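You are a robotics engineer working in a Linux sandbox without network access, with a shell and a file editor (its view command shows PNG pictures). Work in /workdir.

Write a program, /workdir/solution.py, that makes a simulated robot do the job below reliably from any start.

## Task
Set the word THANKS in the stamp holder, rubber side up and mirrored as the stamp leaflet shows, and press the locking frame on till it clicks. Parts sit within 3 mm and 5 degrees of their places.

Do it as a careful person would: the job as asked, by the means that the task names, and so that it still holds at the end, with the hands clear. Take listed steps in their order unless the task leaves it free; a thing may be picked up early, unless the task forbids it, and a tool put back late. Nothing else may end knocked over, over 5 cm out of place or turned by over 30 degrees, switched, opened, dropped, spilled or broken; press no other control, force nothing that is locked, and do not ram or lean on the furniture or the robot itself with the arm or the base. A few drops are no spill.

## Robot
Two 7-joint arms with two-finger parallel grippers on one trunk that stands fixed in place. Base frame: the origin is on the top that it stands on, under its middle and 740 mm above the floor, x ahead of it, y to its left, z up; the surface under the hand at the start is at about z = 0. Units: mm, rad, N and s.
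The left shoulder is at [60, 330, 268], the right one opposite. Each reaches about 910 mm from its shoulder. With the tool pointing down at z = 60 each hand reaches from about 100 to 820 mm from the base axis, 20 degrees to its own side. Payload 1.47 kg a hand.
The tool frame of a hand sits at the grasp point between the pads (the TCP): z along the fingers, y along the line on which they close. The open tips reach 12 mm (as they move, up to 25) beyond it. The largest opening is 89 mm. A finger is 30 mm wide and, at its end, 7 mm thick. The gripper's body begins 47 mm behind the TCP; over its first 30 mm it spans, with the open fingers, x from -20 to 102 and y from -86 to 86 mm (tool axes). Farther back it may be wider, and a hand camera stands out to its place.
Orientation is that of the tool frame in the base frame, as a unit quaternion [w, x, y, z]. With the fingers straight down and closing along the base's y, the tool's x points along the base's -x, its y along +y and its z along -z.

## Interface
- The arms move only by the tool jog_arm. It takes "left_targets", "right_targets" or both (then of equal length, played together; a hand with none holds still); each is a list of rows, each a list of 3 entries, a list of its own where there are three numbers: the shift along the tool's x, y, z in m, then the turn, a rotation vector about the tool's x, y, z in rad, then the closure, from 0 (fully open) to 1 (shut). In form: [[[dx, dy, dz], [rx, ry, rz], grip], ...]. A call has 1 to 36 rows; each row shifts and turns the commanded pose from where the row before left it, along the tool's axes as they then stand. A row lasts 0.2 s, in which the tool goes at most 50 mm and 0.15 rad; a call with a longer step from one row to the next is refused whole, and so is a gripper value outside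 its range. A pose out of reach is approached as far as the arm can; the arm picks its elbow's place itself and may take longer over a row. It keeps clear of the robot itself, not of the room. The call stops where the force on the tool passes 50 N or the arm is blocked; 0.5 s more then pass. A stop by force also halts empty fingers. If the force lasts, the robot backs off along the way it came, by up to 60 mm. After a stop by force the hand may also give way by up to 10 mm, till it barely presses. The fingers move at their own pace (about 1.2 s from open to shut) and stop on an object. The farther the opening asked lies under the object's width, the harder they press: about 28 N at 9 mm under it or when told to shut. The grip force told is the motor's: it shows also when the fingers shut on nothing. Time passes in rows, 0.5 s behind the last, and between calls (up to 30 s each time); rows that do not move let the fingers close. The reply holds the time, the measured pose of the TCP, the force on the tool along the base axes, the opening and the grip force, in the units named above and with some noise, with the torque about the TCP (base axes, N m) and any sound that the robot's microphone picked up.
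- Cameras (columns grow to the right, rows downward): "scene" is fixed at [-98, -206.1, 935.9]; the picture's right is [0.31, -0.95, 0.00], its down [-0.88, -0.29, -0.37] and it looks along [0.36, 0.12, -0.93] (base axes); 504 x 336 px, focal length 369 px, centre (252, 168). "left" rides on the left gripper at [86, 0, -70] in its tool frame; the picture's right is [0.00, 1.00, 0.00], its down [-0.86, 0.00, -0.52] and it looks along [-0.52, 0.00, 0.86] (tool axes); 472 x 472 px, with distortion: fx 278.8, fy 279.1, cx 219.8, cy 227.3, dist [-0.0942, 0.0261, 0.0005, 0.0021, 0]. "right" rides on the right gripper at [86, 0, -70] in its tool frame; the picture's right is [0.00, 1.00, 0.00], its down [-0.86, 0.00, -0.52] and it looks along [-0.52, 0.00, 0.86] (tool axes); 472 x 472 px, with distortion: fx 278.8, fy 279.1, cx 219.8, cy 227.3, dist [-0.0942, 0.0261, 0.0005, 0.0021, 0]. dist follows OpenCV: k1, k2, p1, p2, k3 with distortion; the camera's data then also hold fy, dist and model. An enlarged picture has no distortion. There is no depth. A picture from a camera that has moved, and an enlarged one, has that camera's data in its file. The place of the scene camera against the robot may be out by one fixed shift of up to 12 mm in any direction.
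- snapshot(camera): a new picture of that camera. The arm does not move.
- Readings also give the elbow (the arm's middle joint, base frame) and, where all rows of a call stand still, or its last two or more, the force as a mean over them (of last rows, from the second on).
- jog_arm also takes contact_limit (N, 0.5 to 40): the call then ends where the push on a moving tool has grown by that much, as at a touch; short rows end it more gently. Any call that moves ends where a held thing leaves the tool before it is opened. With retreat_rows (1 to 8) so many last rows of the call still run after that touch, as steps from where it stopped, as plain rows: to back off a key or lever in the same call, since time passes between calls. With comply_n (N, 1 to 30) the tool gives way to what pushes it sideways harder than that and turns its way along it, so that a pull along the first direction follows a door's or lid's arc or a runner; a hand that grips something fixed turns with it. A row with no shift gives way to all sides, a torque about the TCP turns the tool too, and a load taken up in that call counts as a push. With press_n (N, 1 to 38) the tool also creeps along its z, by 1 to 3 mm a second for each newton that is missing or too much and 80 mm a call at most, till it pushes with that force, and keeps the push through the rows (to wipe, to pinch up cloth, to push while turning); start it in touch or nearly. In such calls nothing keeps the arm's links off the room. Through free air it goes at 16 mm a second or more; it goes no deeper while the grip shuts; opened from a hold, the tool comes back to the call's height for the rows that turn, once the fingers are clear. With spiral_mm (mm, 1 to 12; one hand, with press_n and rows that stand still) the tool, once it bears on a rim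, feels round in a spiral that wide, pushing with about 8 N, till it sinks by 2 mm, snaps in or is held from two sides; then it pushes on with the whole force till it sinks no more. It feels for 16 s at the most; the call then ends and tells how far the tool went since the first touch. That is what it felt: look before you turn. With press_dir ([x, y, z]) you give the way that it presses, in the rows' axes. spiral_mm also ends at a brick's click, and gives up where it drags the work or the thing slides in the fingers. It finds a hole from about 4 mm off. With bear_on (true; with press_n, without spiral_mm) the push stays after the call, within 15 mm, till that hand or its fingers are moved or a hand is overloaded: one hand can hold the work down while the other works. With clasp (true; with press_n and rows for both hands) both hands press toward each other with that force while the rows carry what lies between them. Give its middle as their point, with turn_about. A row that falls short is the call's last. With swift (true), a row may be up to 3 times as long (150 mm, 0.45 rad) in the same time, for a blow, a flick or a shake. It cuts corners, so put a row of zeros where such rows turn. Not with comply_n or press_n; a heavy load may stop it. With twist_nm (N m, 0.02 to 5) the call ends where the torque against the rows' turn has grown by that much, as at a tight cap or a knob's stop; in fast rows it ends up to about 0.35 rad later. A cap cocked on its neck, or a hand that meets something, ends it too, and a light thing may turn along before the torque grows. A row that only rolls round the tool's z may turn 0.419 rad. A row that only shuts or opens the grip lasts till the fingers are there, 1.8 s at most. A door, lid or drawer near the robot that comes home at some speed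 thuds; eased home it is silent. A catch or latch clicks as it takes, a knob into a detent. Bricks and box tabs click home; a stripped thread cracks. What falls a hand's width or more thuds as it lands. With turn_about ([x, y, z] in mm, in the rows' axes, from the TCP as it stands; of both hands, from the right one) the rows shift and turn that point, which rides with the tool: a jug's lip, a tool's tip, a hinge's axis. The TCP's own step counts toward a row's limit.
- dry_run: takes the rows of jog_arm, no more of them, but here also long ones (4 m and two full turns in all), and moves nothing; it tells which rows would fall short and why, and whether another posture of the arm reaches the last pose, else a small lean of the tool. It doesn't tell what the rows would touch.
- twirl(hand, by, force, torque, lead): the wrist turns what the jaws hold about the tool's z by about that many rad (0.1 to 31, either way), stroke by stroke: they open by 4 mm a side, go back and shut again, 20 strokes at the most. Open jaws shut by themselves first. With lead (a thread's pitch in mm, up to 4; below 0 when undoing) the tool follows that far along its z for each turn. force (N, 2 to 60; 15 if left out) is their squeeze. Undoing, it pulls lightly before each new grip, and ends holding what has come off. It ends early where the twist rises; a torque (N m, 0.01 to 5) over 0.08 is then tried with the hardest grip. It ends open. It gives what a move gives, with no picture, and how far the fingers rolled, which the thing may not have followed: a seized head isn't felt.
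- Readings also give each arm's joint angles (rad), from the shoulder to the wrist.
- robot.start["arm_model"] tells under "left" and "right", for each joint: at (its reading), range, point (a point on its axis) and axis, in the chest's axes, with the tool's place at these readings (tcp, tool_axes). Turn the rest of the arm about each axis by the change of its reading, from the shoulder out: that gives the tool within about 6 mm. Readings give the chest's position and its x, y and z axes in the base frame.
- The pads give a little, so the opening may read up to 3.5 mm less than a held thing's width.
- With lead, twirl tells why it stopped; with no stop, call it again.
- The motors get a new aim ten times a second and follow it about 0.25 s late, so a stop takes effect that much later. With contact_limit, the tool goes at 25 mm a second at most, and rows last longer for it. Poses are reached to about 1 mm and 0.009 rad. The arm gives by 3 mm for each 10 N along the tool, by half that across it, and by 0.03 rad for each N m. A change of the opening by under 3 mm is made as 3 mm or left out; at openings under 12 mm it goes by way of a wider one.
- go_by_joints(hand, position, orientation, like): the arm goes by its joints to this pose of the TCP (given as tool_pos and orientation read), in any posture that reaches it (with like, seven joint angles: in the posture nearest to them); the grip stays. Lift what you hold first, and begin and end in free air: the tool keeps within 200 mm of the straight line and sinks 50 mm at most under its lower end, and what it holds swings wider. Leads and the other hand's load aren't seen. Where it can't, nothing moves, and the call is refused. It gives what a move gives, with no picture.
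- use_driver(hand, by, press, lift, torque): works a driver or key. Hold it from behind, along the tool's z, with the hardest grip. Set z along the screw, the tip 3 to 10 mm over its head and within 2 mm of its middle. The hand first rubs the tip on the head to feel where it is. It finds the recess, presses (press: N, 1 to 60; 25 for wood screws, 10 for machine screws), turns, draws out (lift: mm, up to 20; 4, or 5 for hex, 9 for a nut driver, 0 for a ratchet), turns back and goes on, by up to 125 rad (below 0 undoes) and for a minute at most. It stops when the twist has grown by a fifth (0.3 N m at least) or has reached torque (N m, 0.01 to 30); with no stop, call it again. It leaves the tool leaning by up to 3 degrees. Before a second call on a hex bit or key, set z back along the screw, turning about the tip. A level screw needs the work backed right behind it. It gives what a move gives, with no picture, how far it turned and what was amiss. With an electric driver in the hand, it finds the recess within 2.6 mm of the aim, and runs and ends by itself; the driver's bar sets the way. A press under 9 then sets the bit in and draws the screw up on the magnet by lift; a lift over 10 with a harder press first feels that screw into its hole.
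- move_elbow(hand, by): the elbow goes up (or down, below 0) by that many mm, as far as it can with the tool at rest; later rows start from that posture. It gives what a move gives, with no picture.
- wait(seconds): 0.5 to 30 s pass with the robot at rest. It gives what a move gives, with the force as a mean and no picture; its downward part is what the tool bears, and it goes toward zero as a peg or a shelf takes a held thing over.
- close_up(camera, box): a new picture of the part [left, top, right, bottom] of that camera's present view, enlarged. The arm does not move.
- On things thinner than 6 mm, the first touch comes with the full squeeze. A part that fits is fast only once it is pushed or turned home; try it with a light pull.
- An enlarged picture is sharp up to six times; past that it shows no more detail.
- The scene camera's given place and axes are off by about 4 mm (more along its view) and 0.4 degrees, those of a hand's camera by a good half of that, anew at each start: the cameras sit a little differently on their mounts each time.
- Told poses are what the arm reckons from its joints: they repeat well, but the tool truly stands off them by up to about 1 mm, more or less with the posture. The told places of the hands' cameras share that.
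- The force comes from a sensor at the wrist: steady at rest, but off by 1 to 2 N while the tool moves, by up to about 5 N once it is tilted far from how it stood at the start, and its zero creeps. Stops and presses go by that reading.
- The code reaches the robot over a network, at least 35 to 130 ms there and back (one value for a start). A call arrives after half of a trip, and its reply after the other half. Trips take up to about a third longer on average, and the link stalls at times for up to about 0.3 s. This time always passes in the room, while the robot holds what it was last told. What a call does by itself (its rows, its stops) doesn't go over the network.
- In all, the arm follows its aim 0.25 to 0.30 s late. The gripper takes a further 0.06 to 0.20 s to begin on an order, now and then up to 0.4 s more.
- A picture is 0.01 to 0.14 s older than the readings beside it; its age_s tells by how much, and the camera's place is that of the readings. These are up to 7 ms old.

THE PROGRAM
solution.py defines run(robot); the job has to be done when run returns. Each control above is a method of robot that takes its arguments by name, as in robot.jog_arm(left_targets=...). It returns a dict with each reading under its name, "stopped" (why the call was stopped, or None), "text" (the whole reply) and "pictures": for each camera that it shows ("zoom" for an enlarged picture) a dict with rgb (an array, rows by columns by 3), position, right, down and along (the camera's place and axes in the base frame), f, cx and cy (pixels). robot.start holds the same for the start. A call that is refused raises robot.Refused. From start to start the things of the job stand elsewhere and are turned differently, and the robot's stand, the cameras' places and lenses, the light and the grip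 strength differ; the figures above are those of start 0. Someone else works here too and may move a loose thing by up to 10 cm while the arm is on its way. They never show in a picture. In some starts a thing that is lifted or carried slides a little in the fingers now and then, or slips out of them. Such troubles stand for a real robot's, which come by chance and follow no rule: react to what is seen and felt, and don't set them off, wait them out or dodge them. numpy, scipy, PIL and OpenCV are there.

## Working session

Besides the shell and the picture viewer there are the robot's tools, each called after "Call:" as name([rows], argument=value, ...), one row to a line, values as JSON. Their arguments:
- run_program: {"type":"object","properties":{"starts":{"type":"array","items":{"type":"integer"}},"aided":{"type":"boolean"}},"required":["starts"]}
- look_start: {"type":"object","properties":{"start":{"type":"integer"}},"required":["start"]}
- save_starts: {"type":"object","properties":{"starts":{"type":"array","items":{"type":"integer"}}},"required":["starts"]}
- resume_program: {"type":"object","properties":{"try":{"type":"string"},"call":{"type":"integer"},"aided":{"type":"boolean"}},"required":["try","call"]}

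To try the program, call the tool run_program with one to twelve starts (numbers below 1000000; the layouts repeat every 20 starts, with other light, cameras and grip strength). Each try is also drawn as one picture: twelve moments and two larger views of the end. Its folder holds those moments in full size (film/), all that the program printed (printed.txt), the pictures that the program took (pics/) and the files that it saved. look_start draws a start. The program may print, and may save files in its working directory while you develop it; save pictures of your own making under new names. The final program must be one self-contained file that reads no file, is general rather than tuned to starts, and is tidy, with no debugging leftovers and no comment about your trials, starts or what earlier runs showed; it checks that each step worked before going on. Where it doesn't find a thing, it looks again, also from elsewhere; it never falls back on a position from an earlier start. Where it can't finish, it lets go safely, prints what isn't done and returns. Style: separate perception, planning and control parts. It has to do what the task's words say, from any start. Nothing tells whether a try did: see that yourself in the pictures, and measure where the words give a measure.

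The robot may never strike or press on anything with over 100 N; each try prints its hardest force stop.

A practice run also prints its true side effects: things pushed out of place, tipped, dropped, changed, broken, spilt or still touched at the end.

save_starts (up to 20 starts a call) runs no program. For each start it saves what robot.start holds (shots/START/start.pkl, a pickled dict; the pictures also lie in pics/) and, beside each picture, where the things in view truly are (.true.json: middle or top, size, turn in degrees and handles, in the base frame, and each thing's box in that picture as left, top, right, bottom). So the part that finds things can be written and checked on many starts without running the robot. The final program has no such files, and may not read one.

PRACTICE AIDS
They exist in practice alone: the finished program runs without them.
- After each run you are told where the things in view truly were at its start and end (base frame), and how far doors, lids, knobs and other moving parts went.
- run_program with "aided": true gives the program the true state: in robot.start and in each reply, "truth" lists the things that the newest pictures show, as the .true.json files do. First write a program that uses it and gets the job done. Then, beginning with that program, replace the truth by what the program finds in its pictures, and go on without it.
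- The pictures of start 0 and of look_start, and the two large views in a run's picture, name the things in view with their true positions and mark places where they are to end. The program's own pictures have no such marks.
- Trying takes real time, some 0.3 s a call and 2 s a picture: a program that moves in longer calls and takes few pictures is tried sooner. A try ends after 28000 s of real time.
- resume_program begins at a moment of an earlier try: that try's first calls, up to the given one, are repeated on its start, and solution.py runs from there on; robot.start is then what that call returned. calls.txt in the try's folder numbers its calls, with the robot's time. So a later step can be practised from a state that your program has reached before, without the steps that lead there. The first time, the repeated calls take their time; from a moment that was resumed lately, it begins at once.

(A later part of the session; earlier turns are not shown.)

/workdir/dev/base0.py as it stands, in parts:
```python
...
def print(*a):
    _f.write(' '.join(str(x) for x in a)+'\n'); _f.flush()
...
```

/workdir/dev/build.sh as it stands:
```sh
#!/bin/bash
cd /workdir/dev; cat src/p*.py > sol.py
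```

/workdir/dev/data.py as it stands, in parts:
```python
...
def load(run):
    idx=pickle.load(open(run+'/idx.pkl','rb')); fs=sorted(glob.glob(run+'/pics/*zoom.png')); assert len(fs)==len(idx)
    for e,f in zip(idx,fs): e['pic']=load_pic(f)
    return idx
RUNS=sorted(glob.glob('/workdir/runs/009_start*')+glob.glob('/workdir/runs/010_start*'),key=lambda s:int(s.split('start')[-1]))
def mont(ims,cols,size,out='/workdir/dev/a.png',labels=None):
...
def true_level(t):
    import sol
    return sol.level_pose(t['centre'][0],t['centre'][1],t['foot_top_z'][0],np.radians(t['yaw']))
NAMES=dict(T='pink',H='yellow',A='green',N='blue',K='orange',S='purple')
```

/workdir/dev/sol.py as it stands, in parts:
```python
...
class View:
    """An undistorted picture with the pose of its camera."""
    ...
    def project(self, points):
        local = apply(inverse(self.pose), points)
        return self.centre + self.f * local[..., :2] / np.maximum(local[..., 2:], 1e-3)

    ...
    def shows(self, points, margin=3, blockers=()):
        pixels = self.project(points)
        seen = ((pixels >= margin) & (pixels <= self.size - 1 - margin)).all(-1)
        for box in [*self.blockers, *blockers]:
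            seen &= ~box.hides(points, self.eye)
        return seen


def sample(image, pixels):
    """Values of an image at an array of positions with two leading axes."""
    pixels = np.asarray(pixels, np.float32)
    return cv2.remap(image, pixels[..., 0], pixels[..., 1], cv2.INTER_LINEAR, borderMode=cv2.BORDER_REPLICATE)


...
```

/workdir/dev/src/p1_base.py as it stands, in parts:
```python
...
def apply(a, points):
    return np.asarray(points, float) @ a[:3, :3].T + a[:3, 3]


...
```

```bash
cd /workdir/dev; cat src/p2_fit.py; cat data.py; cat base0.py; cat ../runs/009_start0/solution.py
```

```text
# ======================================================================================
# Perception
# ======================================================================================

class View:
    """An undistorted picture with the pose of its camera."""

    def __init__(self, picture, mount_fix=np.eye(4), balance=np.ones(3), blockers=()):
        axes = np.stack([picture['right'], picture['down'], picture['along']], 1)
        self.told = pose(Rotation.from_matrix(axes).as_matrix(), picture['position'])
        self.pose = self.told @ mount_fix
        self.f = float(picture['f'])
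        self.centre = np.array([picture['cx'], picture['cy']], float) - 0.5
        self.rgb = np.asarray(picture['rgb'], np.float32) * np.float32(balance)
        self.smooth = cv2.GaussianBlur(self.rgb, (0, 0), 1.1)
        self.size = np.array(self.rgb.shape[1::-1])
        self.blockers = list(blockers)

    @property
    def eye(self):
        return self.pose[:3, 3]

    def project(self, points):
        local = apply(inverse(self.pose), points)
        return self.centre + self.f * local[..., :2] / np.maximum(local[..., 2:], 1e-3)

    def scale(self, point):
        """Pixels per mm at a point."""
        return self.f / max(apply(inverse(self.pose), point)[2], 1.0)

    def rays(self, pixels):
        flat = (np.asarray(pixels, float) - self.centre) / self.f
        return np.concatenate([flat, np.ones_like(flat[..., :1])], -1) @ self.pose[:3, :3].T

    def on_level(self, pixels, z):
        rays = self.rays(pixels)
        return self.eye + rays * (z - self.eye[2]) / np.minimum(rays[..., 2:], -1e-3)

    def shows(self, points, margin=3, blockers=()):
        pixels = self.project(points)
        seen = ((pixels >= margin) & (pixels <= self.size - 1 - margin)).all(-1)
        for box in [*self.blockers, *blockers]:
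            seen &= ~box.hides(points, self.eye)
        return seen


def sample(image, pixels):
    """Values of an image at an array of positions with two leading axes."""
    pixels = np.asarray(pixels, np.float32)
    return cv2.remap(image, pixels[..., 0], pixels[..., 1], cv2.INTER_LINEAR, borderMode=cv2.BORDER_REPLICATE)


@dataclass
class Matches:
    """Edge points of a shape, and the edges of a picture that they were matched with."""
    points: np.ndarray
    normals: np.ndarray
    targets: np.ndarray
    strength: np.ndarray

    def misses(self, view, at):
        return np.einsum('ij,ij->i', view.project(apply(at, self.points)) - self.targets, self.normals)


def match_edges(view, shape, at, reach, blockers=()):
    """For each visible edge point, the best edge of the picture within a reach (mm) across it."""
    edges = shape.edges_seen(apply(inverse(at), view.eye))
    seen = view.shows(apply(at, edges[0]), blockers=blockers)
    points, directions, outward = (part[seen] for part in edges)
    if len(points) < 4:
        return Matches(points[:0], np.zeros((0, 2)), np.zeros((0, 2)), np.zeros(0))
    pixels = view.project(apply(at, points))
    along = unit(view.project(apply(at, points + 0.2 * directions)) - pixels)
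    normals = along[:, ::-1] * (1, -1)
    away = view.project(apply(at, points + 0.2 * outward)) - pixels
    normals *= np.where(np.einsum('ij,ij->i', normals, away) < 0, -1, 1)[:, None]
    span = max(2.0, reach * view.scale(apply(at, points.mean(0))))
    steps = np.arange(-int(span) - 3, int(span) + 4)
    across = pixels[:, None] + steps[None, :, None] * normals[:, None]
    profile = sum(sample(view.smooth, across + side * along[:, None]) for side in (-2, 0, 2)) / 3
    change = (profile[:, 2:] - profile[:, :-2]) / 2
    slope = np.linalg.norm(change, axis=-1)
    if shape.light_top:
        slope *= np.where(change[..., 0] > 0, 0.2, 1)
    before, here, after = slope[:, :-2], slope[:, 1:-1], slope[:, 2:]
    steps = steps[2:-2]
    rating = np.where((here >= before) & (here > after), here, 0) * np.exp(-0.5 * (steps / (0.7 * span)) ** 2)
    rows, best = np.arange(len(points)), rating.argmax(1)
    a, b, c = before[rows, best], here[rows, best], after[rows, best]
    offset = steps[best] + np.clip(0.5 * (a - c) / np.minimum(a - 2 * b + c, -1e-6), -0.5, 0.5)
    strength = np.where(rating[rows, best] > 0, b, 0)
    return Matches(points, normals, pixels + offset[:, None] * normals, strength)


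@dataclass
class Fit:
    """A fitted pose, the share of the visible edge that the pictures confirm, and the fit's looseness."""
    pose: np.ndarray
    support: float
    count: int
    spread: np.ndarray = field(default_factory=lambda: np.full(6, np.inf))


ON_LEVEL = (20, 20, 0.01, 1e-4, 1e-4, 0.5)
EDGE_FAINT, EDGE_CLEAR = 1.5, 5.0


def edge_weight(strength):
    return np.clip((strength - EDGE_FAINT) / (EDGE_CLEAR - EDGE_FAINT), 0, 1)


def fit_pose(views, shape, start, freedom=ON_LEVEL, reaches=(2.5, 1.5, 0.8, 0.5), axes=np.eye(3), blockers=(),
             expected=None):
    """Move a shape till its edges lie on those of the views.

    freedom tells how far it may shift along and turn about the given axes from the expected pose.
    """
    middle = shape.table[:, :3].mean(0)
    expected = start if expected is None else expected
    stiffness = np.diag(1 / np.square(freedom))
    at, spread = start.copy(), np.full(6, np.inf)
    for reach in reaches:
        found = [(view, match_edges(view, shape, at, reach, blockers)) for view in views]
        found = [(view, m) for view, m in found if len(m.points)]
        if not found:
            return Fit(start, 0.0, 0)
        for _ in range(4):
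            pivot = apply(at, middle)
            drift = np.r_[axes.T @ (pivot - apply(expected, middle)),
                          axes.T @ turn_vector(at[:3, :3] @ expected[:3, :3].T)]
            normal, pull = stiffness.copy(), -stiffness @ drift
            for view, m in found:
                world = apply(at, m.points)
                local = apply(inverse(view.pose), world)
                lens = np.c_[m.normals, -np.einsum('ij,ij->i', m.normals, local[:, :2]) / local[:, 2]]
                slope = (lens * view.f / local[:, 2:]) @ view.pose[:3, :3].T
                jacobian = np.c_[slope @ axes, np.cross(world - pivot, slope) @ axes]
                miss = m.misses(view, at)
                tolerance = max(0.6, 0.25 * reach * view.scale(pivot))
                weight = edge_weight(m.strength) / (1 + (miss / tolerance) ** 2) ** 2 / (2 * tolerance) ** 2
                normal += jacobian.T @ (jacobian * weight[:, None])
                pull -= jacobian.T @ (miss * weight)
            step = np.linalg.solve(normal, pull)
            at = pose(turn(axes @ step[3:]), pivot + axes @ step[:3]) @ pose(at=-pivot) @ at
        spread = np.sqrt(np.diag(np.linalg.inv(normal)))
    agree = np.concatenate([edge_weight(m.strength) * (np.abs(m.misses(view, at)) < max(1.0, 0.2 * view.scale(pivot)))
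                            for view, m in found])
    return Fit(at, float(agree.mean()), len(agree), spread)


def solve_mount(views, fits):
    """The error of a hand camera's told pose, and the holder's pose, from views of it from several sides."""
    found = [match_edges(view, HOLDER, fit.pose, 0.6) for view, fit in zip(views, fits)]
    mean = np.mean([fit.pose[:3, 3] for fit in fits], axis=0)
    yaw = heading(fits[0].pose[:3, 0])
    prior = np.r_[[4.0] * 3, [0.006] * 3, 1e3, 1e3, 1.0, 1.0, np.tile([0.3] * 3 + [0.0015] * 3, len(views))]

    def unpack(v):
        return pose(turn(v[3:6]), v[:3]), level_pose(mean[0] + v[6], mean[1] + v[7], MAT_TOP + v[8], yaw + v[9])

    def residuals(v):
        fix, holder = unpack(v)
        parts = [v / prior]
        for view, m, slack in zip(views, found, v[10:].reshape(-1, 6)):
            seen_at = view.pose @ inverse(view.told @ fix) @ holder @ pose(turn(slack[3:]), slack[:3])
            parts.append(np.arcsinh(m.misses(view, seen_at) / 0.5) * edge_weight(m.strength) * 0.3)
        return np.concatenate(parts)

    return unpack(least_squares(residuals, np.zeros(len(prior)), x_scale=np.minimum(prior, 1)).x)
import pickle,glob,json,cv2,numpy as np
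def load_pic(f):
    d=json.load(open(f[:-4]+'.json')); d={k:(np.array(v) if isinstance(v,list) else v) for k,v in d.items()}
    d['rgb']=cv2.imread(f)[:,:,::-1].copy(); d['file']=f; return d
def load(run):
    idx=pickle.load(open(run+'/idx.pkl','rb')); fs=sorted(glob.glob(run+'/pics/*zoom.png')); assert len(fs)==len(idx)
    for e,f in zip(idx,fs): e['pic']=load_pic(f)
    return idx
RUNS=sorted(glob.glob('/workdir/runs/009_start*')+glob.glob('/workdir/runs/010_start*'),key=lambda s:int(s.split('start')[-1]))
def mont(ims,cols,size,out='/workdir/dev/a.png',labels=None):
    o=[]
    for i,im in enumerate(ims):
        if im.ndim==2: im=np.dstack([im]*3)
        s=size/im.shape[1]; im=cv2.resize(im,None,fx=s,fy=s,interpolation=cv2.INTER_AREA if s<1 else cv2.INTER_CUBIC)[:,:size,::-1].copy()
        if labels: cv2.putText(im,str(labels[i]),(3,12),0,0.4,(255,255,255),1)
        o.append(im)
    hh=max(i.shape[0] for i in o); o=[np.pad(i,((0,hh-i.shape[0]),(0,size-i.shape[1]),(0,0))) for i in o]
    o+=[o[0]*0]*(-len(o)%cols)
    cv2.imwrite(out,np.vstack([np.hstack(o[i:i+cols]) for i in range(0,len(o),cols)]))
def overlay(view,shape,at,im=None,col=(255,0,0),blockers=(),up=2):
    import sol
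    if im is None: im=cv2.resize(np.clip(view.rgb,0,255).astype('u1'),None,fx=up,fy=up,interpolation=cv2.INTER_CUBIC)
    p,*_=shape.edges_seen(sol.apply(sol.inverse(at),view.eye)); w=sol.apply(at,p); w=w[view.shows(w,blockers=blockers)]
    for q in (view.project(w)+.5)*up-.5: cv2.circle(im,(int(q[0]*16),int(q[1]*16)),int(12*up),col,-1,cv2.LINE_AA,4)
    return im
def true_level(t):
    import sol
    return sol.level_pose(t['centre'][0],t['centre'][1],t['foot_top_z'][0],np.radians(t['yaw']))
NAMES=dict(T='pink',H='yellow',A='green',N='blue',K='orange',S='purple')
import numpy as np, pickle, time
from scipy.spatial.transform import Rotation as Rot
_f=open('log.txt','w')
def print(*a):
    _f.write(' '.join(str(x) for x in a)+'\n'); _f.flush()
def rv(v): return Rot.from_rotvec(v).as_matrix()
def rz(a): return rv([0,0,a])
DOWN=np.diag([-1.,1,-1])
def q2R(q): return Rot.from_quat([q[1],q[2],q[3],q[0]]).as_matrix()
def R2q(R):
    q=Rot.from_matrix(R).as_quat(); return [float(q[3]),float(q[0]),float(q[1]),float(q[2])]
def rows_to(p,R,p1,R1,grip,step=45,turn=0.14,n=None):
    w=Rot.from_matrix(R.T@R1).as_rotvec(); d=np.array(p1,float)-p
    n=n or max(1,int(np.ceil(max(np.linalg.norm(d)/step,np.linalg.norm(w)/turn))))
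    out=[]
    for i in range(n):
        Ri=R@rv(w*i/n)
        out.append([(Ri.T@d/n/1000).tolist(),(w/n).tolist(),grip])
    return out
class Bot:
    def __init__(s,robot):
        s.r=robot; s.last=dict(robot.start); s.g={'left':0.,'right':0.}; s.log=[]
    def pose(s,h): return np.array(s.last[h+'_tool_pos'],float), q2R(s.last[h+'_orientation'])
    def upd(s,r):
        s.last.update(r); return r
    def jog(s,h,rows,**k): return s.upd(s.r.jog_arm(**{h+'_targets':rows},**k))
    def go(s,h,p1,R1,grip=None,step=45,turn=0.14,**k):
        if grip is not None: s.g[h]=grip
        p,R=s.pose(h)
        rows=rows_to(p,R,p1,R1,s.g[h],step,turn)
        while rows:
            r=s.jog(h,rows[:36],**k); rows=rows[36:]
            if r['stopped']: break
        p,R=s.pose(h)
        print('go',h,np.round(p1,1),'err',np.round(p-p1,2),np.round(Rot.from_matrix(R@R1.T).as_rotvec(),4),'stop',r['stopped'],'F',r[h+'_ft_force'],'op',r[h+'_opening'],'q',r[h+'_joint angles'],list(r.get('pictures',{})))
        return r
    def grip(s,h,g):
        s.g[h]=g
        r=s.jog(h,[[[0,0,0],[0,0,0],g]])
        print('grip',g,r[h+'_opening'],r[h+'_gripper_force'],r[h+'_ft_force']); return r
    def zoom(s,h,pt,half,cam=None):
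        c=cam or s.last['pictures'][h]
        d=np.array(pt,float)-c['position']; z=d@c['along']
        u=c['cx']+c['f']*(d@c['right'])/z; v=c['cy']+c['f']*(d@c['down'])/z
        hp=half*c['f']/z
        box=[int(max(0,u-hp)),int(max(0,v-hp)),int(min(472,u+hp)),int(min(472,v+hp))]
        r=s.r.close_up(camera=h,box=box); print('zoom',box,r['text'],r['pictures']['zoom']['rgb'].shape)
        return r['pictures']['zoom']
def thing(r,name): return [t for t in r['truth'] if name in t['name']][0]

def camrel(robot,h):
    cam=robot.start['pictures'][h]; p=np.array(robot.start[h+'_tool_pos']); R=q2R(robot.start[h+'_orientation'])
    return R.T@(cam['position']-p), R.T@np.stack([cam['right'],cam['down'],cam['along']],1)
def aim(robot,h,pt,dist,along,right):
    cp,C=camrel(robot,h)
    a=np.array(along,float); a/=np.linalg.norm(a); r=np.array(right,float); r-=a*(r@a); r/=np.linalg.norm(r)
    W=np.stack([r,np.cross(a,r),a],1); R=Rot.from_matrix(W@C.T).as_matrix()
    return np.array(pt,float)-a*dist-R@cp,R
def tr(r,name):
    t=thing(r,name); return t['centre'],t['yaw'],t['tilt']
def extra(r):
    return [l for l in r['text'].split('\n') if not l.startswith(('left_','right_','chest','clock','right joints','left joints'))]
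def st(r,h): return (r['clock'],r[h+'_tool_pos'],r[h+'_orientation'],r[h+'_ft_force'],r[h+'_torque'],r[h+'_opening'],r['stopped'],extra(r))
STILL=lambda g,n=1:[[[0,0,0],[0,0,0],g]]*n
import numpy as np, pickle, time
from scipy.spatial.transform import Rotation as Rot
_f=open('log.txt','w')
def print(*a):
    _f.write(' '.join(str(x) for x in a)+'\n'); _f.flush()
def rv(v): return Rot.from_rotvec(v).as_matrix()
def rz(a): return rv([0,0,a])
DOWN=np.diag([-1.,1,-1])
def q2R(q): return Rot.from_quat([q[1],q[2],q[3],q[0]]).as_matrix()
def R2q(R):
    q=Rot.from_matrix(R).as_quat(); return [float(q[3]),float(q[0]),float(q[1]),float(q[2])]
def rows_to(p,R,p1,R1,grip,step=45,turn=0.14,n=None):
    w=Rot.from_matrix(R.T@R1).as_rotvec(); d=np.array(p1,float)-p
    n=n or max(1,int(np.ceil(max(np.linalg.norm(d)/step,np.linalg.norm(w)/turn))))
    out=[]
    for i in range(n):
        Ri=R@rv(w*i/n)
        out.append([(Ri.T@d/n/1000).tolist(),(w/n).tolist(),grip])
    return out
class Bot:
    def __init__(s,robot):
        s.r=robot; s.last=dict(robot.start); s.g={'left':0.,'right':0.}; s.log=[]
    def pose(s,h): return np.array(s.last[h+'_tool_pos'],float), q2R(s.last[h+'_orientation'])
    def upd(s,r):
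        s.last.update(r); return r
    def jog(s,h,rows,**k): return s.upd(s.r.jog_arm(**{h+'_targets':rows},**k))
    def go(s,h,p1,R1,grip=None,step=45,turn=0.14,**k):
        if grip is not None: s.g[h]=grip
        p,R=s.pose(h)
        rows=rows_to(p,R,p1,R1,s.g[h],step,turn)
        while rows:
            r=s.jog(h,rows[:36],**k); rows=rows[36:]
            if r['stopped']: break
        p,R=s.pose(h)
        print('go',h,np.round(p1,1),'err',np.round(p-p1,2),np.round(Rot.from_matrix(R@R1.T).as_rotvec(),4),'stop',r['stopped'],'F',r[h+'_ft_force'],'op',r[h+'_opening'],'q',r[h+'_joint angles'],list(r.get('pictures',{})))
        return r
    def grip(s,h,g):
        s.g[h]=g
        r=s.jog(h,[[[0,0,0],[0,0,0],g]])
        print('grip',g,r[h+'_opening'],r[h+'_gripper_force'],r[h+'_ft_force']); return r
    def zoom(s,h,pt,half,cam=None):
        c=cam or s.last['pictures'][h]
        d=np.array(pt,float)-c['position']; z=d@c['along']
        u=c['cx']+c['f']*(d@c['right'])/z; v=c['cy']+c['f']*(d@c['down'])/z
        hp=half*c['f']/z
        box=[int(max(0,u-hp)),int(max(0,v-hp)),int(min(472,u+hp)),int(min(472,v+hp))]
        r=s.r.close_up(camera=h,box=box); print('zoom',box,r['text'],r['pictures']['zoom']['rgb'].shape)
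        return r['pictures']['zoom']
def thing(r,name): return [t for t in r['truth'] if name in t['name']][0]

def camrel(robot,h):
    cam=robot.start['pictures'][h]; p=np.array(robot.start[h+'_tool_pos']); R=q2R(robot.start[h+'_orientation'])
    return R.T@(cam['position']-p), R.T@np.stack([cam['right'],cam['down'],cam['along']],1)
def aim(robot,h,pt,dist,along,right):
    cp,C=camrel(robot,h)
    a=np.array(along,float); a/=np.linalg.norm(a); r=np.array(right,float); r-=a*(r@a); r/=np.linalg.norm(r)
    W=np.stack([r,np.cross(a,r),a],1); R=Rot.from_matrix(W@C.T).as_matrix()
    return np.array(pt,float)-a*dist-R@cp,R
def tr(r,name):
    t=thing(r,name); return t['centre'],t['yaw'],t['tilt']
def extra(r):
    return [l for l in r['text'].split('\n') if not l.startswith(('left_','right_','chest','clock','right joints','left joints'))]
def st(r,h): return (r['clock'],r[h+'_tool_pos'],r[h+'_orientation'],r[h+'_ft_force'],r[h+'_torque'],r[h+'_opening'],r['stopped'],extra(r))
STILL=lambda g,n=1:[[[0,0,0],[0,0,0],g]]*n
def toolR(az,tilt=0): return rz(np.radians(az-180))@DOWN@rv([0,np.radians(tilt),0])
def run(robot):
    b=Bot(robot); idx=[]; T={}
    def note(r):
        for t in r.get('truth',[]): T[t['name']]=t
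    note(robot.start)
    rel={h:camrel(robot,h) for h in ('left','right')}
    def shot(h,tag,box):
        r=robot.close_up(camera=h,box=[int(v) for v in box]); note(r); idx.append(dict(tag=tag,hand=h,pose=b.pose(h),box=box,truth=dict(T),opening=b.last[h+'_opening']))
    def at(h,tag,pt,half):
        p,R=b.pose(h); cp,C=rel[h]; d=(R@C).T@(np.array(pt,float)-p-R@cp)
        x=d[:2]/d[2]; r2=x@x; x=x*(1-0.0942*r2+0.0261*r2*r2)*278.8+[219.8,227.3]
        hp=min(236,max(half*278.8/d[2],30)); x=np.clip(x,hp,472-hp)
        shot(h,tag,[x[0]-hp,x[1]-hp,x[0]+hp,x[1]+hp])
    def both(P):
        n=max(len(rows_to(*b.pose(h),*P[h],0.)) for h in P)
        r=b.upd(robot.jog_arm(**{h+'_targets':rows_to(*b.pose(h),*P[h],0.,n=n) for h in P})); print('both',r['stopped'],[(np.round(b.pose(h)[0]-P[h][0],1),r[h+'_joint angles']) for h in P])
    both({h:aim(robot,h,[250,y,500],0,[np.sin(.26),0,-np.cos(.26)],[0,1,0]) for h,y in (('left',150),('right',-150))})
    for h in ('left','right'):
        shot(h,'full',[0,0,472,472]); shot(h,'tile',[0,10,250,260]); shot(h,'tile',[222,10,472,260])
    for h in ('left','right'):
        for n,t in list(T.items()):
            if 'peg' in n: at(h,'far '+n,t['centre'],45)
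            if 'holder' in n or 'frame' in n: at(h,'far '+n,t['centre'],110)
    H=np.array(T['stamp holder']['centre'])+[0,0,11]
    rng=np.random.default_rng(int(abs(robot.start['left_tool_pos'][1])*10))
    for h,s in (('right',-1),('left',1)):
        o='left' if h=='right' else 'right'
        both({o:(np.array([300,-s*420,330.]),DOWN),h:(np.array([H[0],H[1]+s*40,250.]),DOWN)})
        for az,tilt in ((180,31),(90,0),(0,10),(-90,15)):
            R=toolR(az,tilt); cp,C=rel[h]; ray=R@C@np.array([0,-0.25,1])
            b.go(h,H-R@cp-ray*200/-ray[2],R); at(h,'calib',H,100)
        b.go(h,[H[0],H[1],200],toolR(30)); az0=30
        for n,t in list(T.items()):
            if 'peg' in n and (t['centre'][1]>0)==(s>0):
                c=np.array(t['centre']); az=rng.uniform(-60,60) if c[0]<200 else rng.uniform(60,170) if c[0]>H[0]+50 else rng.uniform(-80,160)
                if abs(az-az0)>150: b.go(h,b.pose(h)[0],toolR((az+az0)/2))
                az0=az
                R=toolR(az,35 if c[0]<120 else 0)
                b.go(h,c+[0,0,22]-R[:,2]*60+[0,0,10],R,0.62); at(h,'hover '+n,c,35)
                b.go(h,b.pose(h)[0]+[20,0,30],toolR(az))
        b.go(h,[H[0],H[1]+s*60,220],toolR(80),0.); b.go(h,[H[0],H[1]+s*150,280],toolR(180))
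    pickle.dump(idx,open('idx.pkl','wb'))
```

View /workdir/start0/pics/000_scene.png

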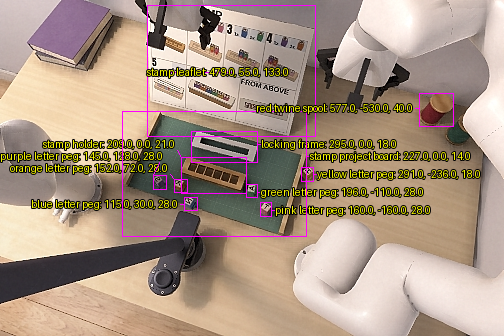

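```bash
cd /workdir/dev; sed -i 's/^PEG_SHOULDER, PEG_BODY_TOP, PEG_PAD_TOP, PEG_HEIGHT = .*/PEG_SHOULDER, PEG_BODY_TOP, PEG_PAD_TOP, PEG_HEIGHT = 11.6, 33.0, 34.2, 35.6/' src/p1_base.py; ./build.sh; cat > /tmp/v.py <<'E'
import sys; sys.path.insert(0,'/workdir/dev')
from data import *
ims=[];lab=[]
for r in RUNS[:6]:
    idx=load(r)
    for e in idx:
        if e['tag']=='full': ims.append(e['pic']['rgb']); lab.append(r[-2:]+e['hand'])
mont(ims,4,400,labels=lab)
idx=load(RUNS[0]); 
import pprint; pprint.pprint(idx[5]['truth'],width=250,compact=True)
print([ (e['tag'],e['pic']['rgb'].shape) for e in idx[:10]])
E
python3 /tmp/v.py | cut -c1-260 | head -120
```

```text
{'blue letter peg': {'centre': [115.0, 30.0, 28.0], 'foot_top_z': [10.0, 46.0], 'name': 'blue letter peg', 'size': [20.0, 24.0, 36.0], 'tilt': 0, 'yaw': -9.0},
 'green letter peg': {'centre': [196.0, -110.0, 28.0], 'foot_top_z': [10.0, 46.0], 'name': 'green letter peg', 'size': [20.0, 24.0, 36.0], 'tilt': 0, 'yaw': 7.0},
 'locking frame': {'centre': [295.0, 0.0, 18.0], 'foot_top_z': [10.0, 26.0], 'name': 'locking frame', 'size': [176.0, 46.0, 16.0], 'tilt': 0, 'yaw': -88.0},
 'orange letter peg': {'centre': [152.0, 72.0, 28.0], 'foot_top_z': [10.0, 46.0], 'name': 'orange letter peg', 'size': [20.0, 24.0, 36.0], 'tilt': 0, 'yaw': -5.0},
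 'pink letter peg': {'centre': [160.0, -160.0, 28.0], 'foot_top_z': [10.0, 46.0], 'name': 'pink letter peg', 'size': [20.0, 24.0, 36.0], 'tilt': 0, 'yaw': -108.0},
 'purple letter peg': {'centre': [145.0, 128.0, 28.0], 'foot_top_z': [10.0, 46.0], 'name': 'purple letter peg', 'size': [20.0, 24.0, 36.0], 'tilt': 0, 'yaw': -120.0},
 'red twine spool': {'centre': [577.0, -530.0, 40.0], 'foot_top_z': [0.0, 80.0], 'name': 'red twine spool', 'size': [60.0, 60.0, 80.0], 'tilt': 0, 'yaw': 90.0},
 'stamp holder': {'centre': [209.0, 0.0, 21.0], 'foot_top_z': [10.0, 32.0], 'name': 'stamp holder', 'size': [168.0, 46.0, 22.0], 'tilt': 0, 'yaw': -90.0},
 'stamp leaflet': {'centre': [479.0, 55.0, 133.0], 'foot_top_z': [0.0, 265.0], 'name': 'stamp leaflet', 'size': [420.0, 193.0, 265.0], 'tilt': 0, 'yaw': -88.0},
 'stamp project board': {'centre': [227.0, 0.0, 14.0], 'foot_top_z': [0.0, 28.0], 'name': 'stamp project board', 'size': [440.0, 230.0, 28.0], 'tilt': 0, 'yaw': -90.0},
 'yellow letter peg': {'centre': [291.0, -236.0, 18.0], 'foot_top_z': [0.0, 36.0], 'name': 'yellow letter peg', 'size': [20.0, 24.0, 36.0], 'tilt': 0, 'yaw': 148.0}}
[('full', (472, 472, 3)), ('tile', (472, 472, 3)), ('tile', (472, 472, 3)), ('full', (472, 472, 3)), ('tile', (472, 472, 3)), ('tile', (472, 472, 3)), ('far pink letter peg', (472, 472, 3)), ('far yellow letter peg', (472, 472, 3)), ('far green letter peg', (4
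```

View /workdir/dev/a.png

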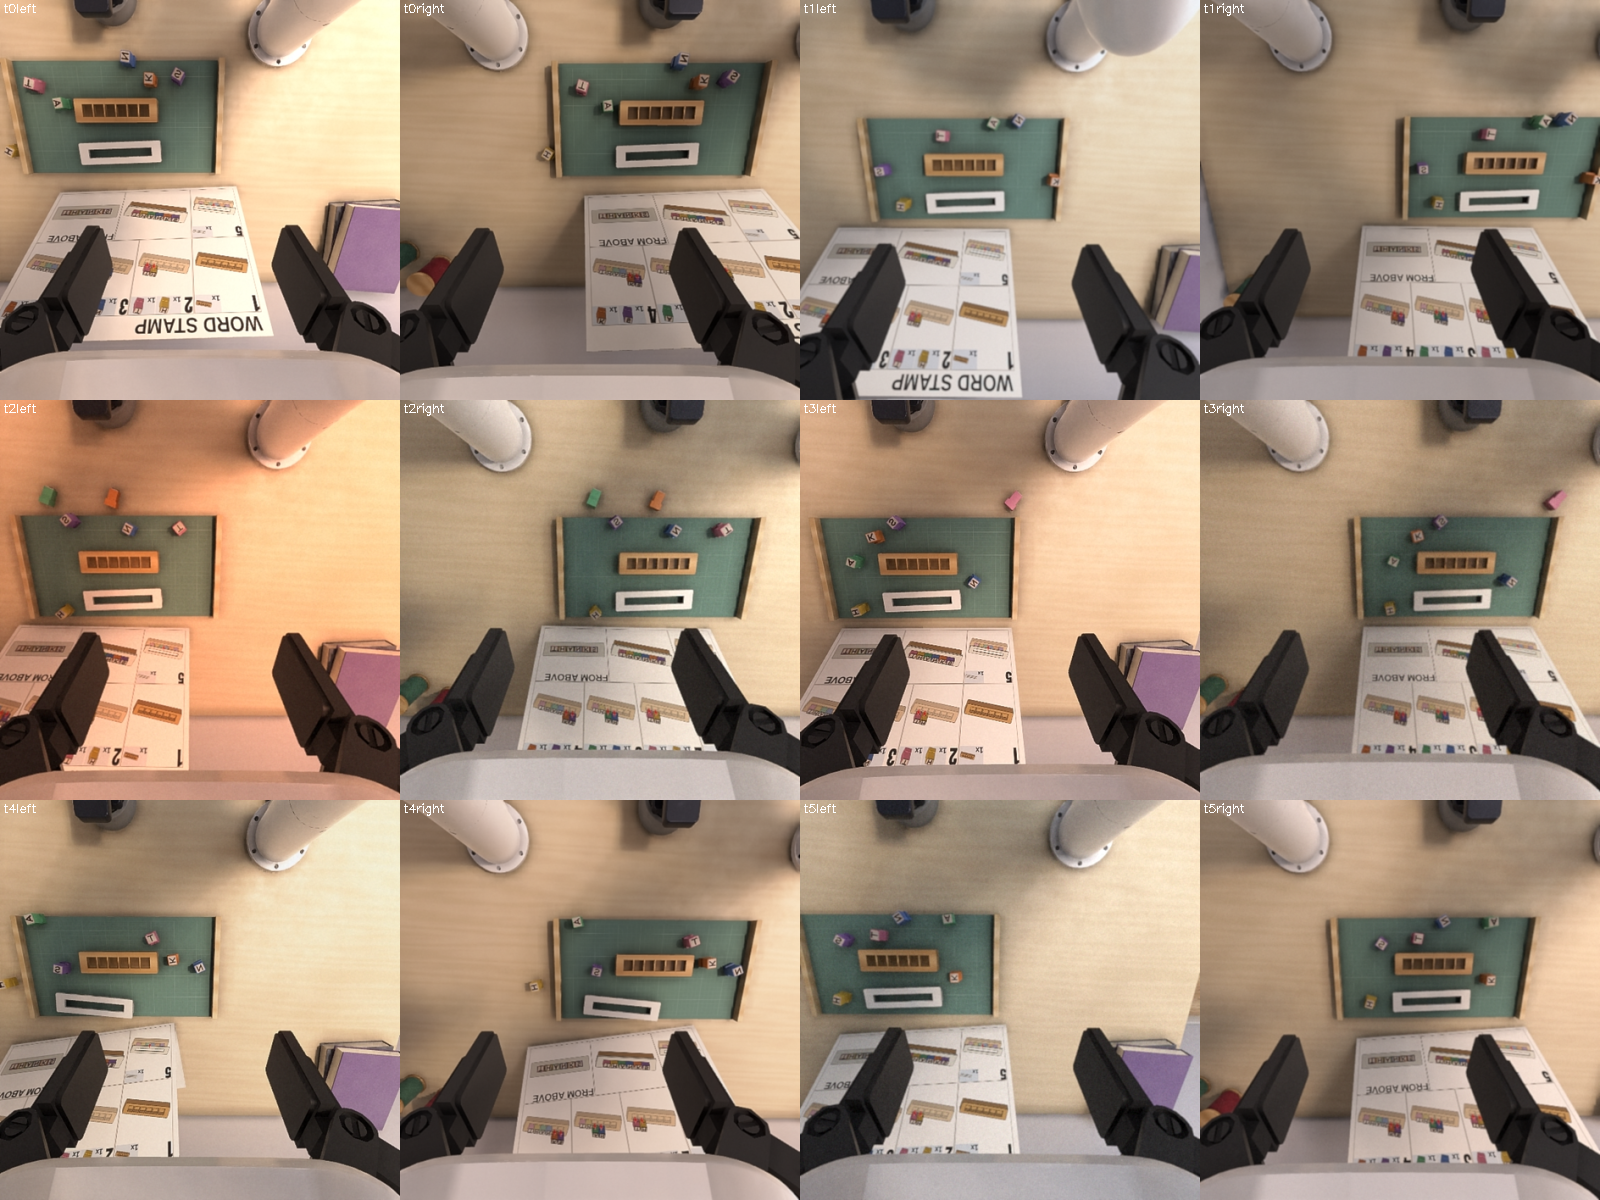

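```bash
cd /workdir; cp runs/009_start0/solution.py solution.py; python3 - <<'E'
import json,glob
for s in range(20):
    T={}
    for f in glob.glob(f'/workdir/shots/{s}/pics/*.true.json'):
        d=json.load(open(f)); d=d if isinstance(d,list) else d.get('things',d)
        for t in d: T[t['name']]=t
    o=[]
    for n in ['stamp holder','locking frame','pink','yellow','green letter','blue letter','orange','purple letter','leaflet']:
        t=[v for k,v in T.items() if n in k]
        o.append(n[:2]+':'+('-' if not t else '%d,%d,%d y%d%s'%(*t[0]['centre'],t[0]['yaw'],' T%d'%t[0]['tilt'] if t[0]['tilt'] else '')))
    print(s,' | '.join(o))
E
```

```text
0 st:209,0,21 y-90 | lo:295,0,18 y-88 | pi:160,-160,28 y-108 | ye:291,-236,18 y148 | gr:196,-110,28 y7 | bl:115,30,28 y-9 | or:152,72,28 y-5 | pu:145,128,28 y-120 | le:479,55,133 y-88
1 st:309,100,21 y-90 | lo:395,100,18 y-88 | pi:248,56,28 y174 | ye:399,-41,28 y-9 | gr:223,162,28 y153 | bl:218,213,28 y-35 | or:343,296,28 y84 | pu:321,-78,28 y-85 | le:564,-8,133 y-91
2 st:309,0,21 y-90 | lo:395,0,18 y-88 | pi:238,131,28 y-51 | ye:424,-136,28 y131 | gr:174,-141,11 y-112 T98 | bl:240,27,28 y-30 | or:177,-7,10 y-78 T90 | pu:223,-95,28 y-51 | le:567,-59,133 y-91
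3 st:309,0,21 y-90 | lo:395,0,18 y-88 | pi:177,207,10 y-80 T90 | ye:414,-144,28 y13 | gr:304,-137,28 y-114 | bl:349,121,28 y144 | or:252,-87,28 y-74 | pu:223,-40,28 y132 | le:567,1,133 y-90
4 st:309,0,21 y-90 | lo:410,-66,18 y85 | pi:257,75,28 y113 | ye:359,-265,18 y-168 | gr:220,-169,28 y-167 | bl:318,176,28 y-64 | or:302,118,28 y9 | pu:322,-127,28 y78 | le:586,-75,133 y-81
5 st:309,-50,21 y-90 | lo:395,-50,18 y-88 | pi:255,-87,28 y171 | ye:396,-191,28 y-16 | gr:223,64,28 y-82 | bl:221,-35,28 y32 | or:344,73,28 y2 | pu:266,-163,28 y55 | le:580,-12,133 y-86
6 st:309,0,21 y-90 | lo:395,0,18 y-88 | pi:221,-118,28 y-93 | ye:370,-144,28 y161 | gr:292,-156,28 y135 | bl:233,-12,28 y19 | or:251,191,28 y-32 | pu:244,58,28 y138 | le:590,9,133 y-88
7 st:209,0,21 y-90 | lo:305,-29,18 y-108 | pi:270,173,28 y-62 | ye:333,-173,28 y109 | gr:70,63,11 y-105 T98 | bl:129,152,28 y24 | or:65,-51,11 y132 T98 | pu:142,-110,28 y-14 | le:489,-46,133 y-87
8 st:309,-50,21 y-90 | lo:383,-40,18 y91 | pi:217,92,28 y82 | ye:347,-319,18 y-150 | gr:324,89,28 y147 | bl:170,-85,10 y-92 T90 | or:168,-158,11 y98 T98 | pu:249,-19,28 y-160 | le:567,-53,133 y-92
9 st:209,0,21 y-90 | lo:295,0,18 y-88 | pi:139,-46,28 y12 | ye:297,-122,28 y-125 | gr:142,157,28 y-11 | bl:58,-98,10 y30 T90 | or:205,143,28 y149 | pu:126,10,28 y-152 | le:482,-91,133 y-92
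10 st:309,-50,21 y-90 | lo:395,-50,18 y-88 | pi:235,-5,28 y140 | ye:393,-285,18 y79 | gr:258,-245,28 y95 | bl:235,134,28 y-38 | or:237,80,28 y-68 | pu:251,-117,28 y18 | le:579,-112,133 y-86
11 st:209,50,21 y-90 | lo:295,50,18 y-88 | pi:206,192,28 y14 | ye:288,-112,28 y-58 | gr:73,144,11 y-37 T98 | bl:263,174,28 y105 | or:60,102,11 y117 T98 | pu:- | le:475,34,133 y-87
12 st:309,50,21 y-90 | lo:388,8,18 y104 | pi:234,25,28 y75 | ye:408,-131,28 y153 | gr:253,-132,28 y-26 | bl:312,-98,28 y-23 | or:229,119,28 y133 | pu:250,-20,28 y45 | le:574,151,133 y-86
13 st:309,50,21 y-90 | lo:395,50,18 y-88 | pi:248,244,28 y177 | ye:437,-126,28 y102 | gr:165,-38,10 y57 T90 | bl:250,70,28 y84 | or:252,-31,28 y164 | pu:184,168,10 y-56 T90 | le:585,72,133 y-96
14 st:209,50,21 y-90 | lo:295,50,18 y-88 | pi:88,233,10 y-166 T90 | ye:308,-75,28 y-50 | gr:153,-124,28 y33 | bl:196,202,28 y-100 | or:153,-27,28 y-117 | pu:78,-50,11 y-67 T98 | le:474,60,133 y-88
15 st:309,-100,21 y-90 | lo:395,-100,18 y-88 | pi:266,68,28 y-145 | ye:376,-290,28 y89 | gr:320,11,28 y24 | bl:167,-211,10 y-68 T90 | or:222,89,28 y-115 | pu:253,-168,28 y160 | le:580,-18,133 y-84
16 st:309,-50,21 y-90 | lo:395,-50,18 y-88 | pi:223,-55,28 y93 | ye:408,-190,28 y174 | gr:259,-19,28 y-4 | bl:243,139,28 y-145 | or:312,108,28 y-81 | pu:229,46,28 y-55 | le:590,22,133 y-90
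17 st:309,50,21 y-90 | lo:395,50,18 y-88 | pi:296,177,28 y82 | ye:392,-133,28 y27 | gr:253,-110,28 y175 | bl:256,111,28 y153 | or:223,25,28 y-113 | pu:168,-129,11 y-83 T98 | le:569,-26,133 y-88
18 st:309,0,21 y-90 | lo:401,12,18 y-71 | pi:219,-33,28 y49 | ye:385,-164,28 y90 | gr:169,106,10 y67 T90 | bl:246,187,28 y-69 | or:268,-128,28 y46 | pu:335,-117,28 y-160 | le:588,42,133 y-84
19 st:309,0,21 y-90 | lo:395,0,18 y-88 | pi:262,147,28 y83 | ye:416,-192,28 y-97 | gr:322,-139,28 y-87 | bl:299,131,28 y-3 | or:232,75,28 y-164 | pu:256,-164,28 y-161 | le:584,31,133 y-85
```

```bash
cd /workdir/dev; cat > col.py <<'E'
import sys; sys.path.insert(0,'/workdir/dev')
from data import *; from sol import *
np.set_printoptions(precision=2,suppress=True,linewidth=200)
FIX=pickle.load(open('fix.pkl','rb')); print(list(FIX)[:2])
def med(v,pts):
    pts=pts[v.shows(pts)]; return np.median(sample(v.rgb,v.project(pts)[None])[0],0)
for r in RUNS:
    idx=load(r)
    for e in idx:
        if e['tag']!='full': continue
        T=idx[-1]['truth'] if 0 else idx[5]['truth']; v=View(e['pic'])
        B=np.array(T['stamp project board']['centre']); g=np.stack(np.meshgrid(np.arange(-100,100,5),np.arange(-190,190,5),[0]),-1).reshape(-1,3)
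        mat=med(v,g+[B[0],B[1],10]); H=true_level(T['stamp holder']); F=true_level(T['locking frame'])
        s=np.array([[x,y,0] for x in range(-70,70,3) for y in (-17,17)])
        hol=med(v,apply(H,s+[0,0,22])); fr=med(v,apply(F,s+[0,0,16])); tab=med(v,np.array([[x,y,0] for x in range(int(B[0])-150,int(B[0])-125,4) for y in range(-200,200,5)]))
        print(r[-1],e['hand'][0],'mat',mat,'hol',hol,'fr',fr,'tab',tab,'| hol/mat',hol/mat,'fr/mat',fr/mat)
E
python3 col.py
```

```text
[('/workdir/runs/009_start0', 'right'), ('/workdir/runs/009_start0', 'left')]
0 l mat [89.21 97.64 81.28] hol [85.43 63.35 36.09] fr [141.22 129.61 119.  ] tab [177.02 143.66 112.38] | hol/mat [0.96 0.65 0.44] fr/mat [1.58 1.33 1.46]
0 r mat [75.02 84.76 72.38] hol [144.56 102.76  69.76] fr [171.45 155.19 145.55] tab [154.28 127.27 101.85] | hol/mat [1.93 1.21 0.96] fr/mat [2.29 1.83 2.01]
1 l mat [ 93.22 110.31  99.82] hol [152.31 118.36  82.92] fr [179.01 174.8  170.58] tab [173.86 151.48 126.57] | hol/mat [1.63 1.07 0.83] fr/mat [1.92 1.58 1.71]
1 r mat [ 89.4  104.83  93.48] hol [186.49 141.8  100.86] fr [215.89 203.45 194.9 ] tab [171.66 146.56 121.16] | hol/mat [2.09 1.35 1.08] fr/mat [2.41 1.94 2.09]
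2 l mat [110.78  88.9   64.18] hol [213.41 121.98  66.2 ] fr [252.98 190.97 154.75] tab [176.51 113.44  78.04] | hol/mat [1.93 1.37 1.03] fr/mat [2.28 2.15 2.41]
2 r mat [88.71 97.67 85.41] hol [197.45 149.64 100.36] fr [228.07 214.28 200.44] tab [158.39 132.17 106.  ] | hol/mat [2.23 1.53 1.18] fr/mat [2.57 2.19 2.35]
3 l mat [85.41 88.62 73.16] hol [161.58 107.15  65.82] fr [215.68 185.73 169.55] tab [162.06 128.49 101.25] | hol/mat [1.89 1.21 0.9 ] fr/mat [2.53 2.1  2.32]
3 r mat [78.89 88.55 75.81] hol [158.24 118.45  80.69] fr [207.33 189.34 177.66] tab [152.43 130.28 105.91] | hol/mat [2.01 1.34 1.06] fr/mat [2.63 2.14 2.34]
4 l mat [89.46 92.66 78.52] hol [169.08 120.19  73.5 ] fr [178.05 161.51 151.39] tab [157.44 132.08 103.79] | hol/mat [1.89 1.3  0.94] fr/mat [1.99 1.74 1.93]
4 r mat [88.77 91.68 80.  ] hol [164.11 121.85  86.22] fr [189.35 172.32 164.89] tab [164.18 136.84 109.74] | hol/mat [1.85 1.33 1.08] fr/mat [2.13 1.88 2.06]
5 l mat [76.18 89.92 79.41] hol [135.37 103.67  72.04] fr [170.71 166.91 164.17] tab [146.63 130.49 109.71] | hol/mat [1.78 1.15 0.91] fr/mat [2.24 1.86 2.07]
5 r mat [80.42 90.61 78.24] hol [150.41 110.47  76.03] fr [183.88 169.61 163.03] tab [161.92 136.43 112.07] | hol/mat [1.87 1.22 0.97] fr/mat [2.29 1.87 2.08]
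6 l mat [73.11 83.63 71.21] hol [142.12  99.44  62.5 ] fr [190.84 171.04 159.52] tab [160.41 133.85 106.67] | hol/mat [1.94 1.19 0.88] fr/mat [2.61 2.05 2.24]
6 r mat [75.5  87.83 76.73] hol [145.36 110.94  80.61] fr [201.43 186.59 176.93] tab [171.82 145.09 117.72] | hol/mat [1.93 1.26 1.05] fr/mat [2.67 2.12 2.31]
7 l mat [ 96.1  103.73  94.14] hol [190.56 134.06  84.89] fr [210.42 192.92 190.01] tab [207.59 173.77 146.64] | hol/mat [1.98 1.29 0.9 ] fr/mat [2.19 1.86 2.02]
7 r mat [ 97.75 105.63  94.93] hol [208.86 157.23 118.25] fr [218.  197.  192.9] tab [215.9  179.79 151.9 ] | hol/mat [2.14 1.49 1.25] fr/mat [2.23 1.87 2.03]
8 l mat [82.53 95.15 82.22] hol [143.73 103.28  65.87] fr [171.75 158.03 151.19] tab [153.59 130.11 107.37] | hol/mat [1.74 1.09 0.8 ] fr/mat [2.08 1.66 1.84]
8 r mat [78.51 91.03 85.6 ] hol [139.31 105.79  79.36] fr [166.32 158.12 163.17] tab [148.6  130.34 117.23] | hol/mat [1.77 1.16 0.93] fr/mat [2.12 1.74 1.91]
9 l mat [91.94 94.8  76.83] hol [183.9  123.47  72.07] fr [211.74 181.92 163.97] tab [190.92 150.41 114.84] | hol/mat [2.   1.3  0.94] fr/mat [2.3  1.92 2.13]
9 r mat [ 98.18 102.97  85.42] hol [209.87 148.51 101.1 ] fr [229.09 196.78 177.36] tab [212.44 168.93 132.96] | hol/mat [2.14 1.44 1.18] fr/mat [2.33 1.91 2.08]
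```

```bash
cd /workdir/dev; cat > col2.py <<'E'
import sys; sys.path.insert(0,'/workdir/dev')
from data import *; from sol import *
def med(v,pts):
    pts=pts[v.shows(pts)]; return np.median(sample(v.rgb,v.project(pts)[None])[0],0)
ims=[]
for r in RUNS:
    idx=load(r); bal={}
    for e in idx:
        if e['tag']=='far locking frame':
            v=View(e['pic']); F=true_level(e['truth']['locking frame'])
            s=np.array([[x,y,0] for x in range(-70,70,3) for y in (-19,-17,-15,15,17,19)])
            px=sample(v.rgb,v.project(apply(F,s+[0,0,16]))[None])[0]; px=px[px.sum(1)>=np.median(px.sum(1))]
            bal[e['hand']]=200/np.median(px,0)
    for h in ('left','right'):
        for L,n in NAMES.items():
            for e in idx:
                if e['hand']==h and e['tag']=='far %s letter peg'%n:
                    v=View(e['pic'],balance=bal[h]); ims.append(np.clip(v.rgb,0,255).astype('u1')); break
            else: ims.append(np.zeros((10,10,3),'u1'))
mont(ims,12,130)
E
python3 col2.py
```

```text
(no output)
```

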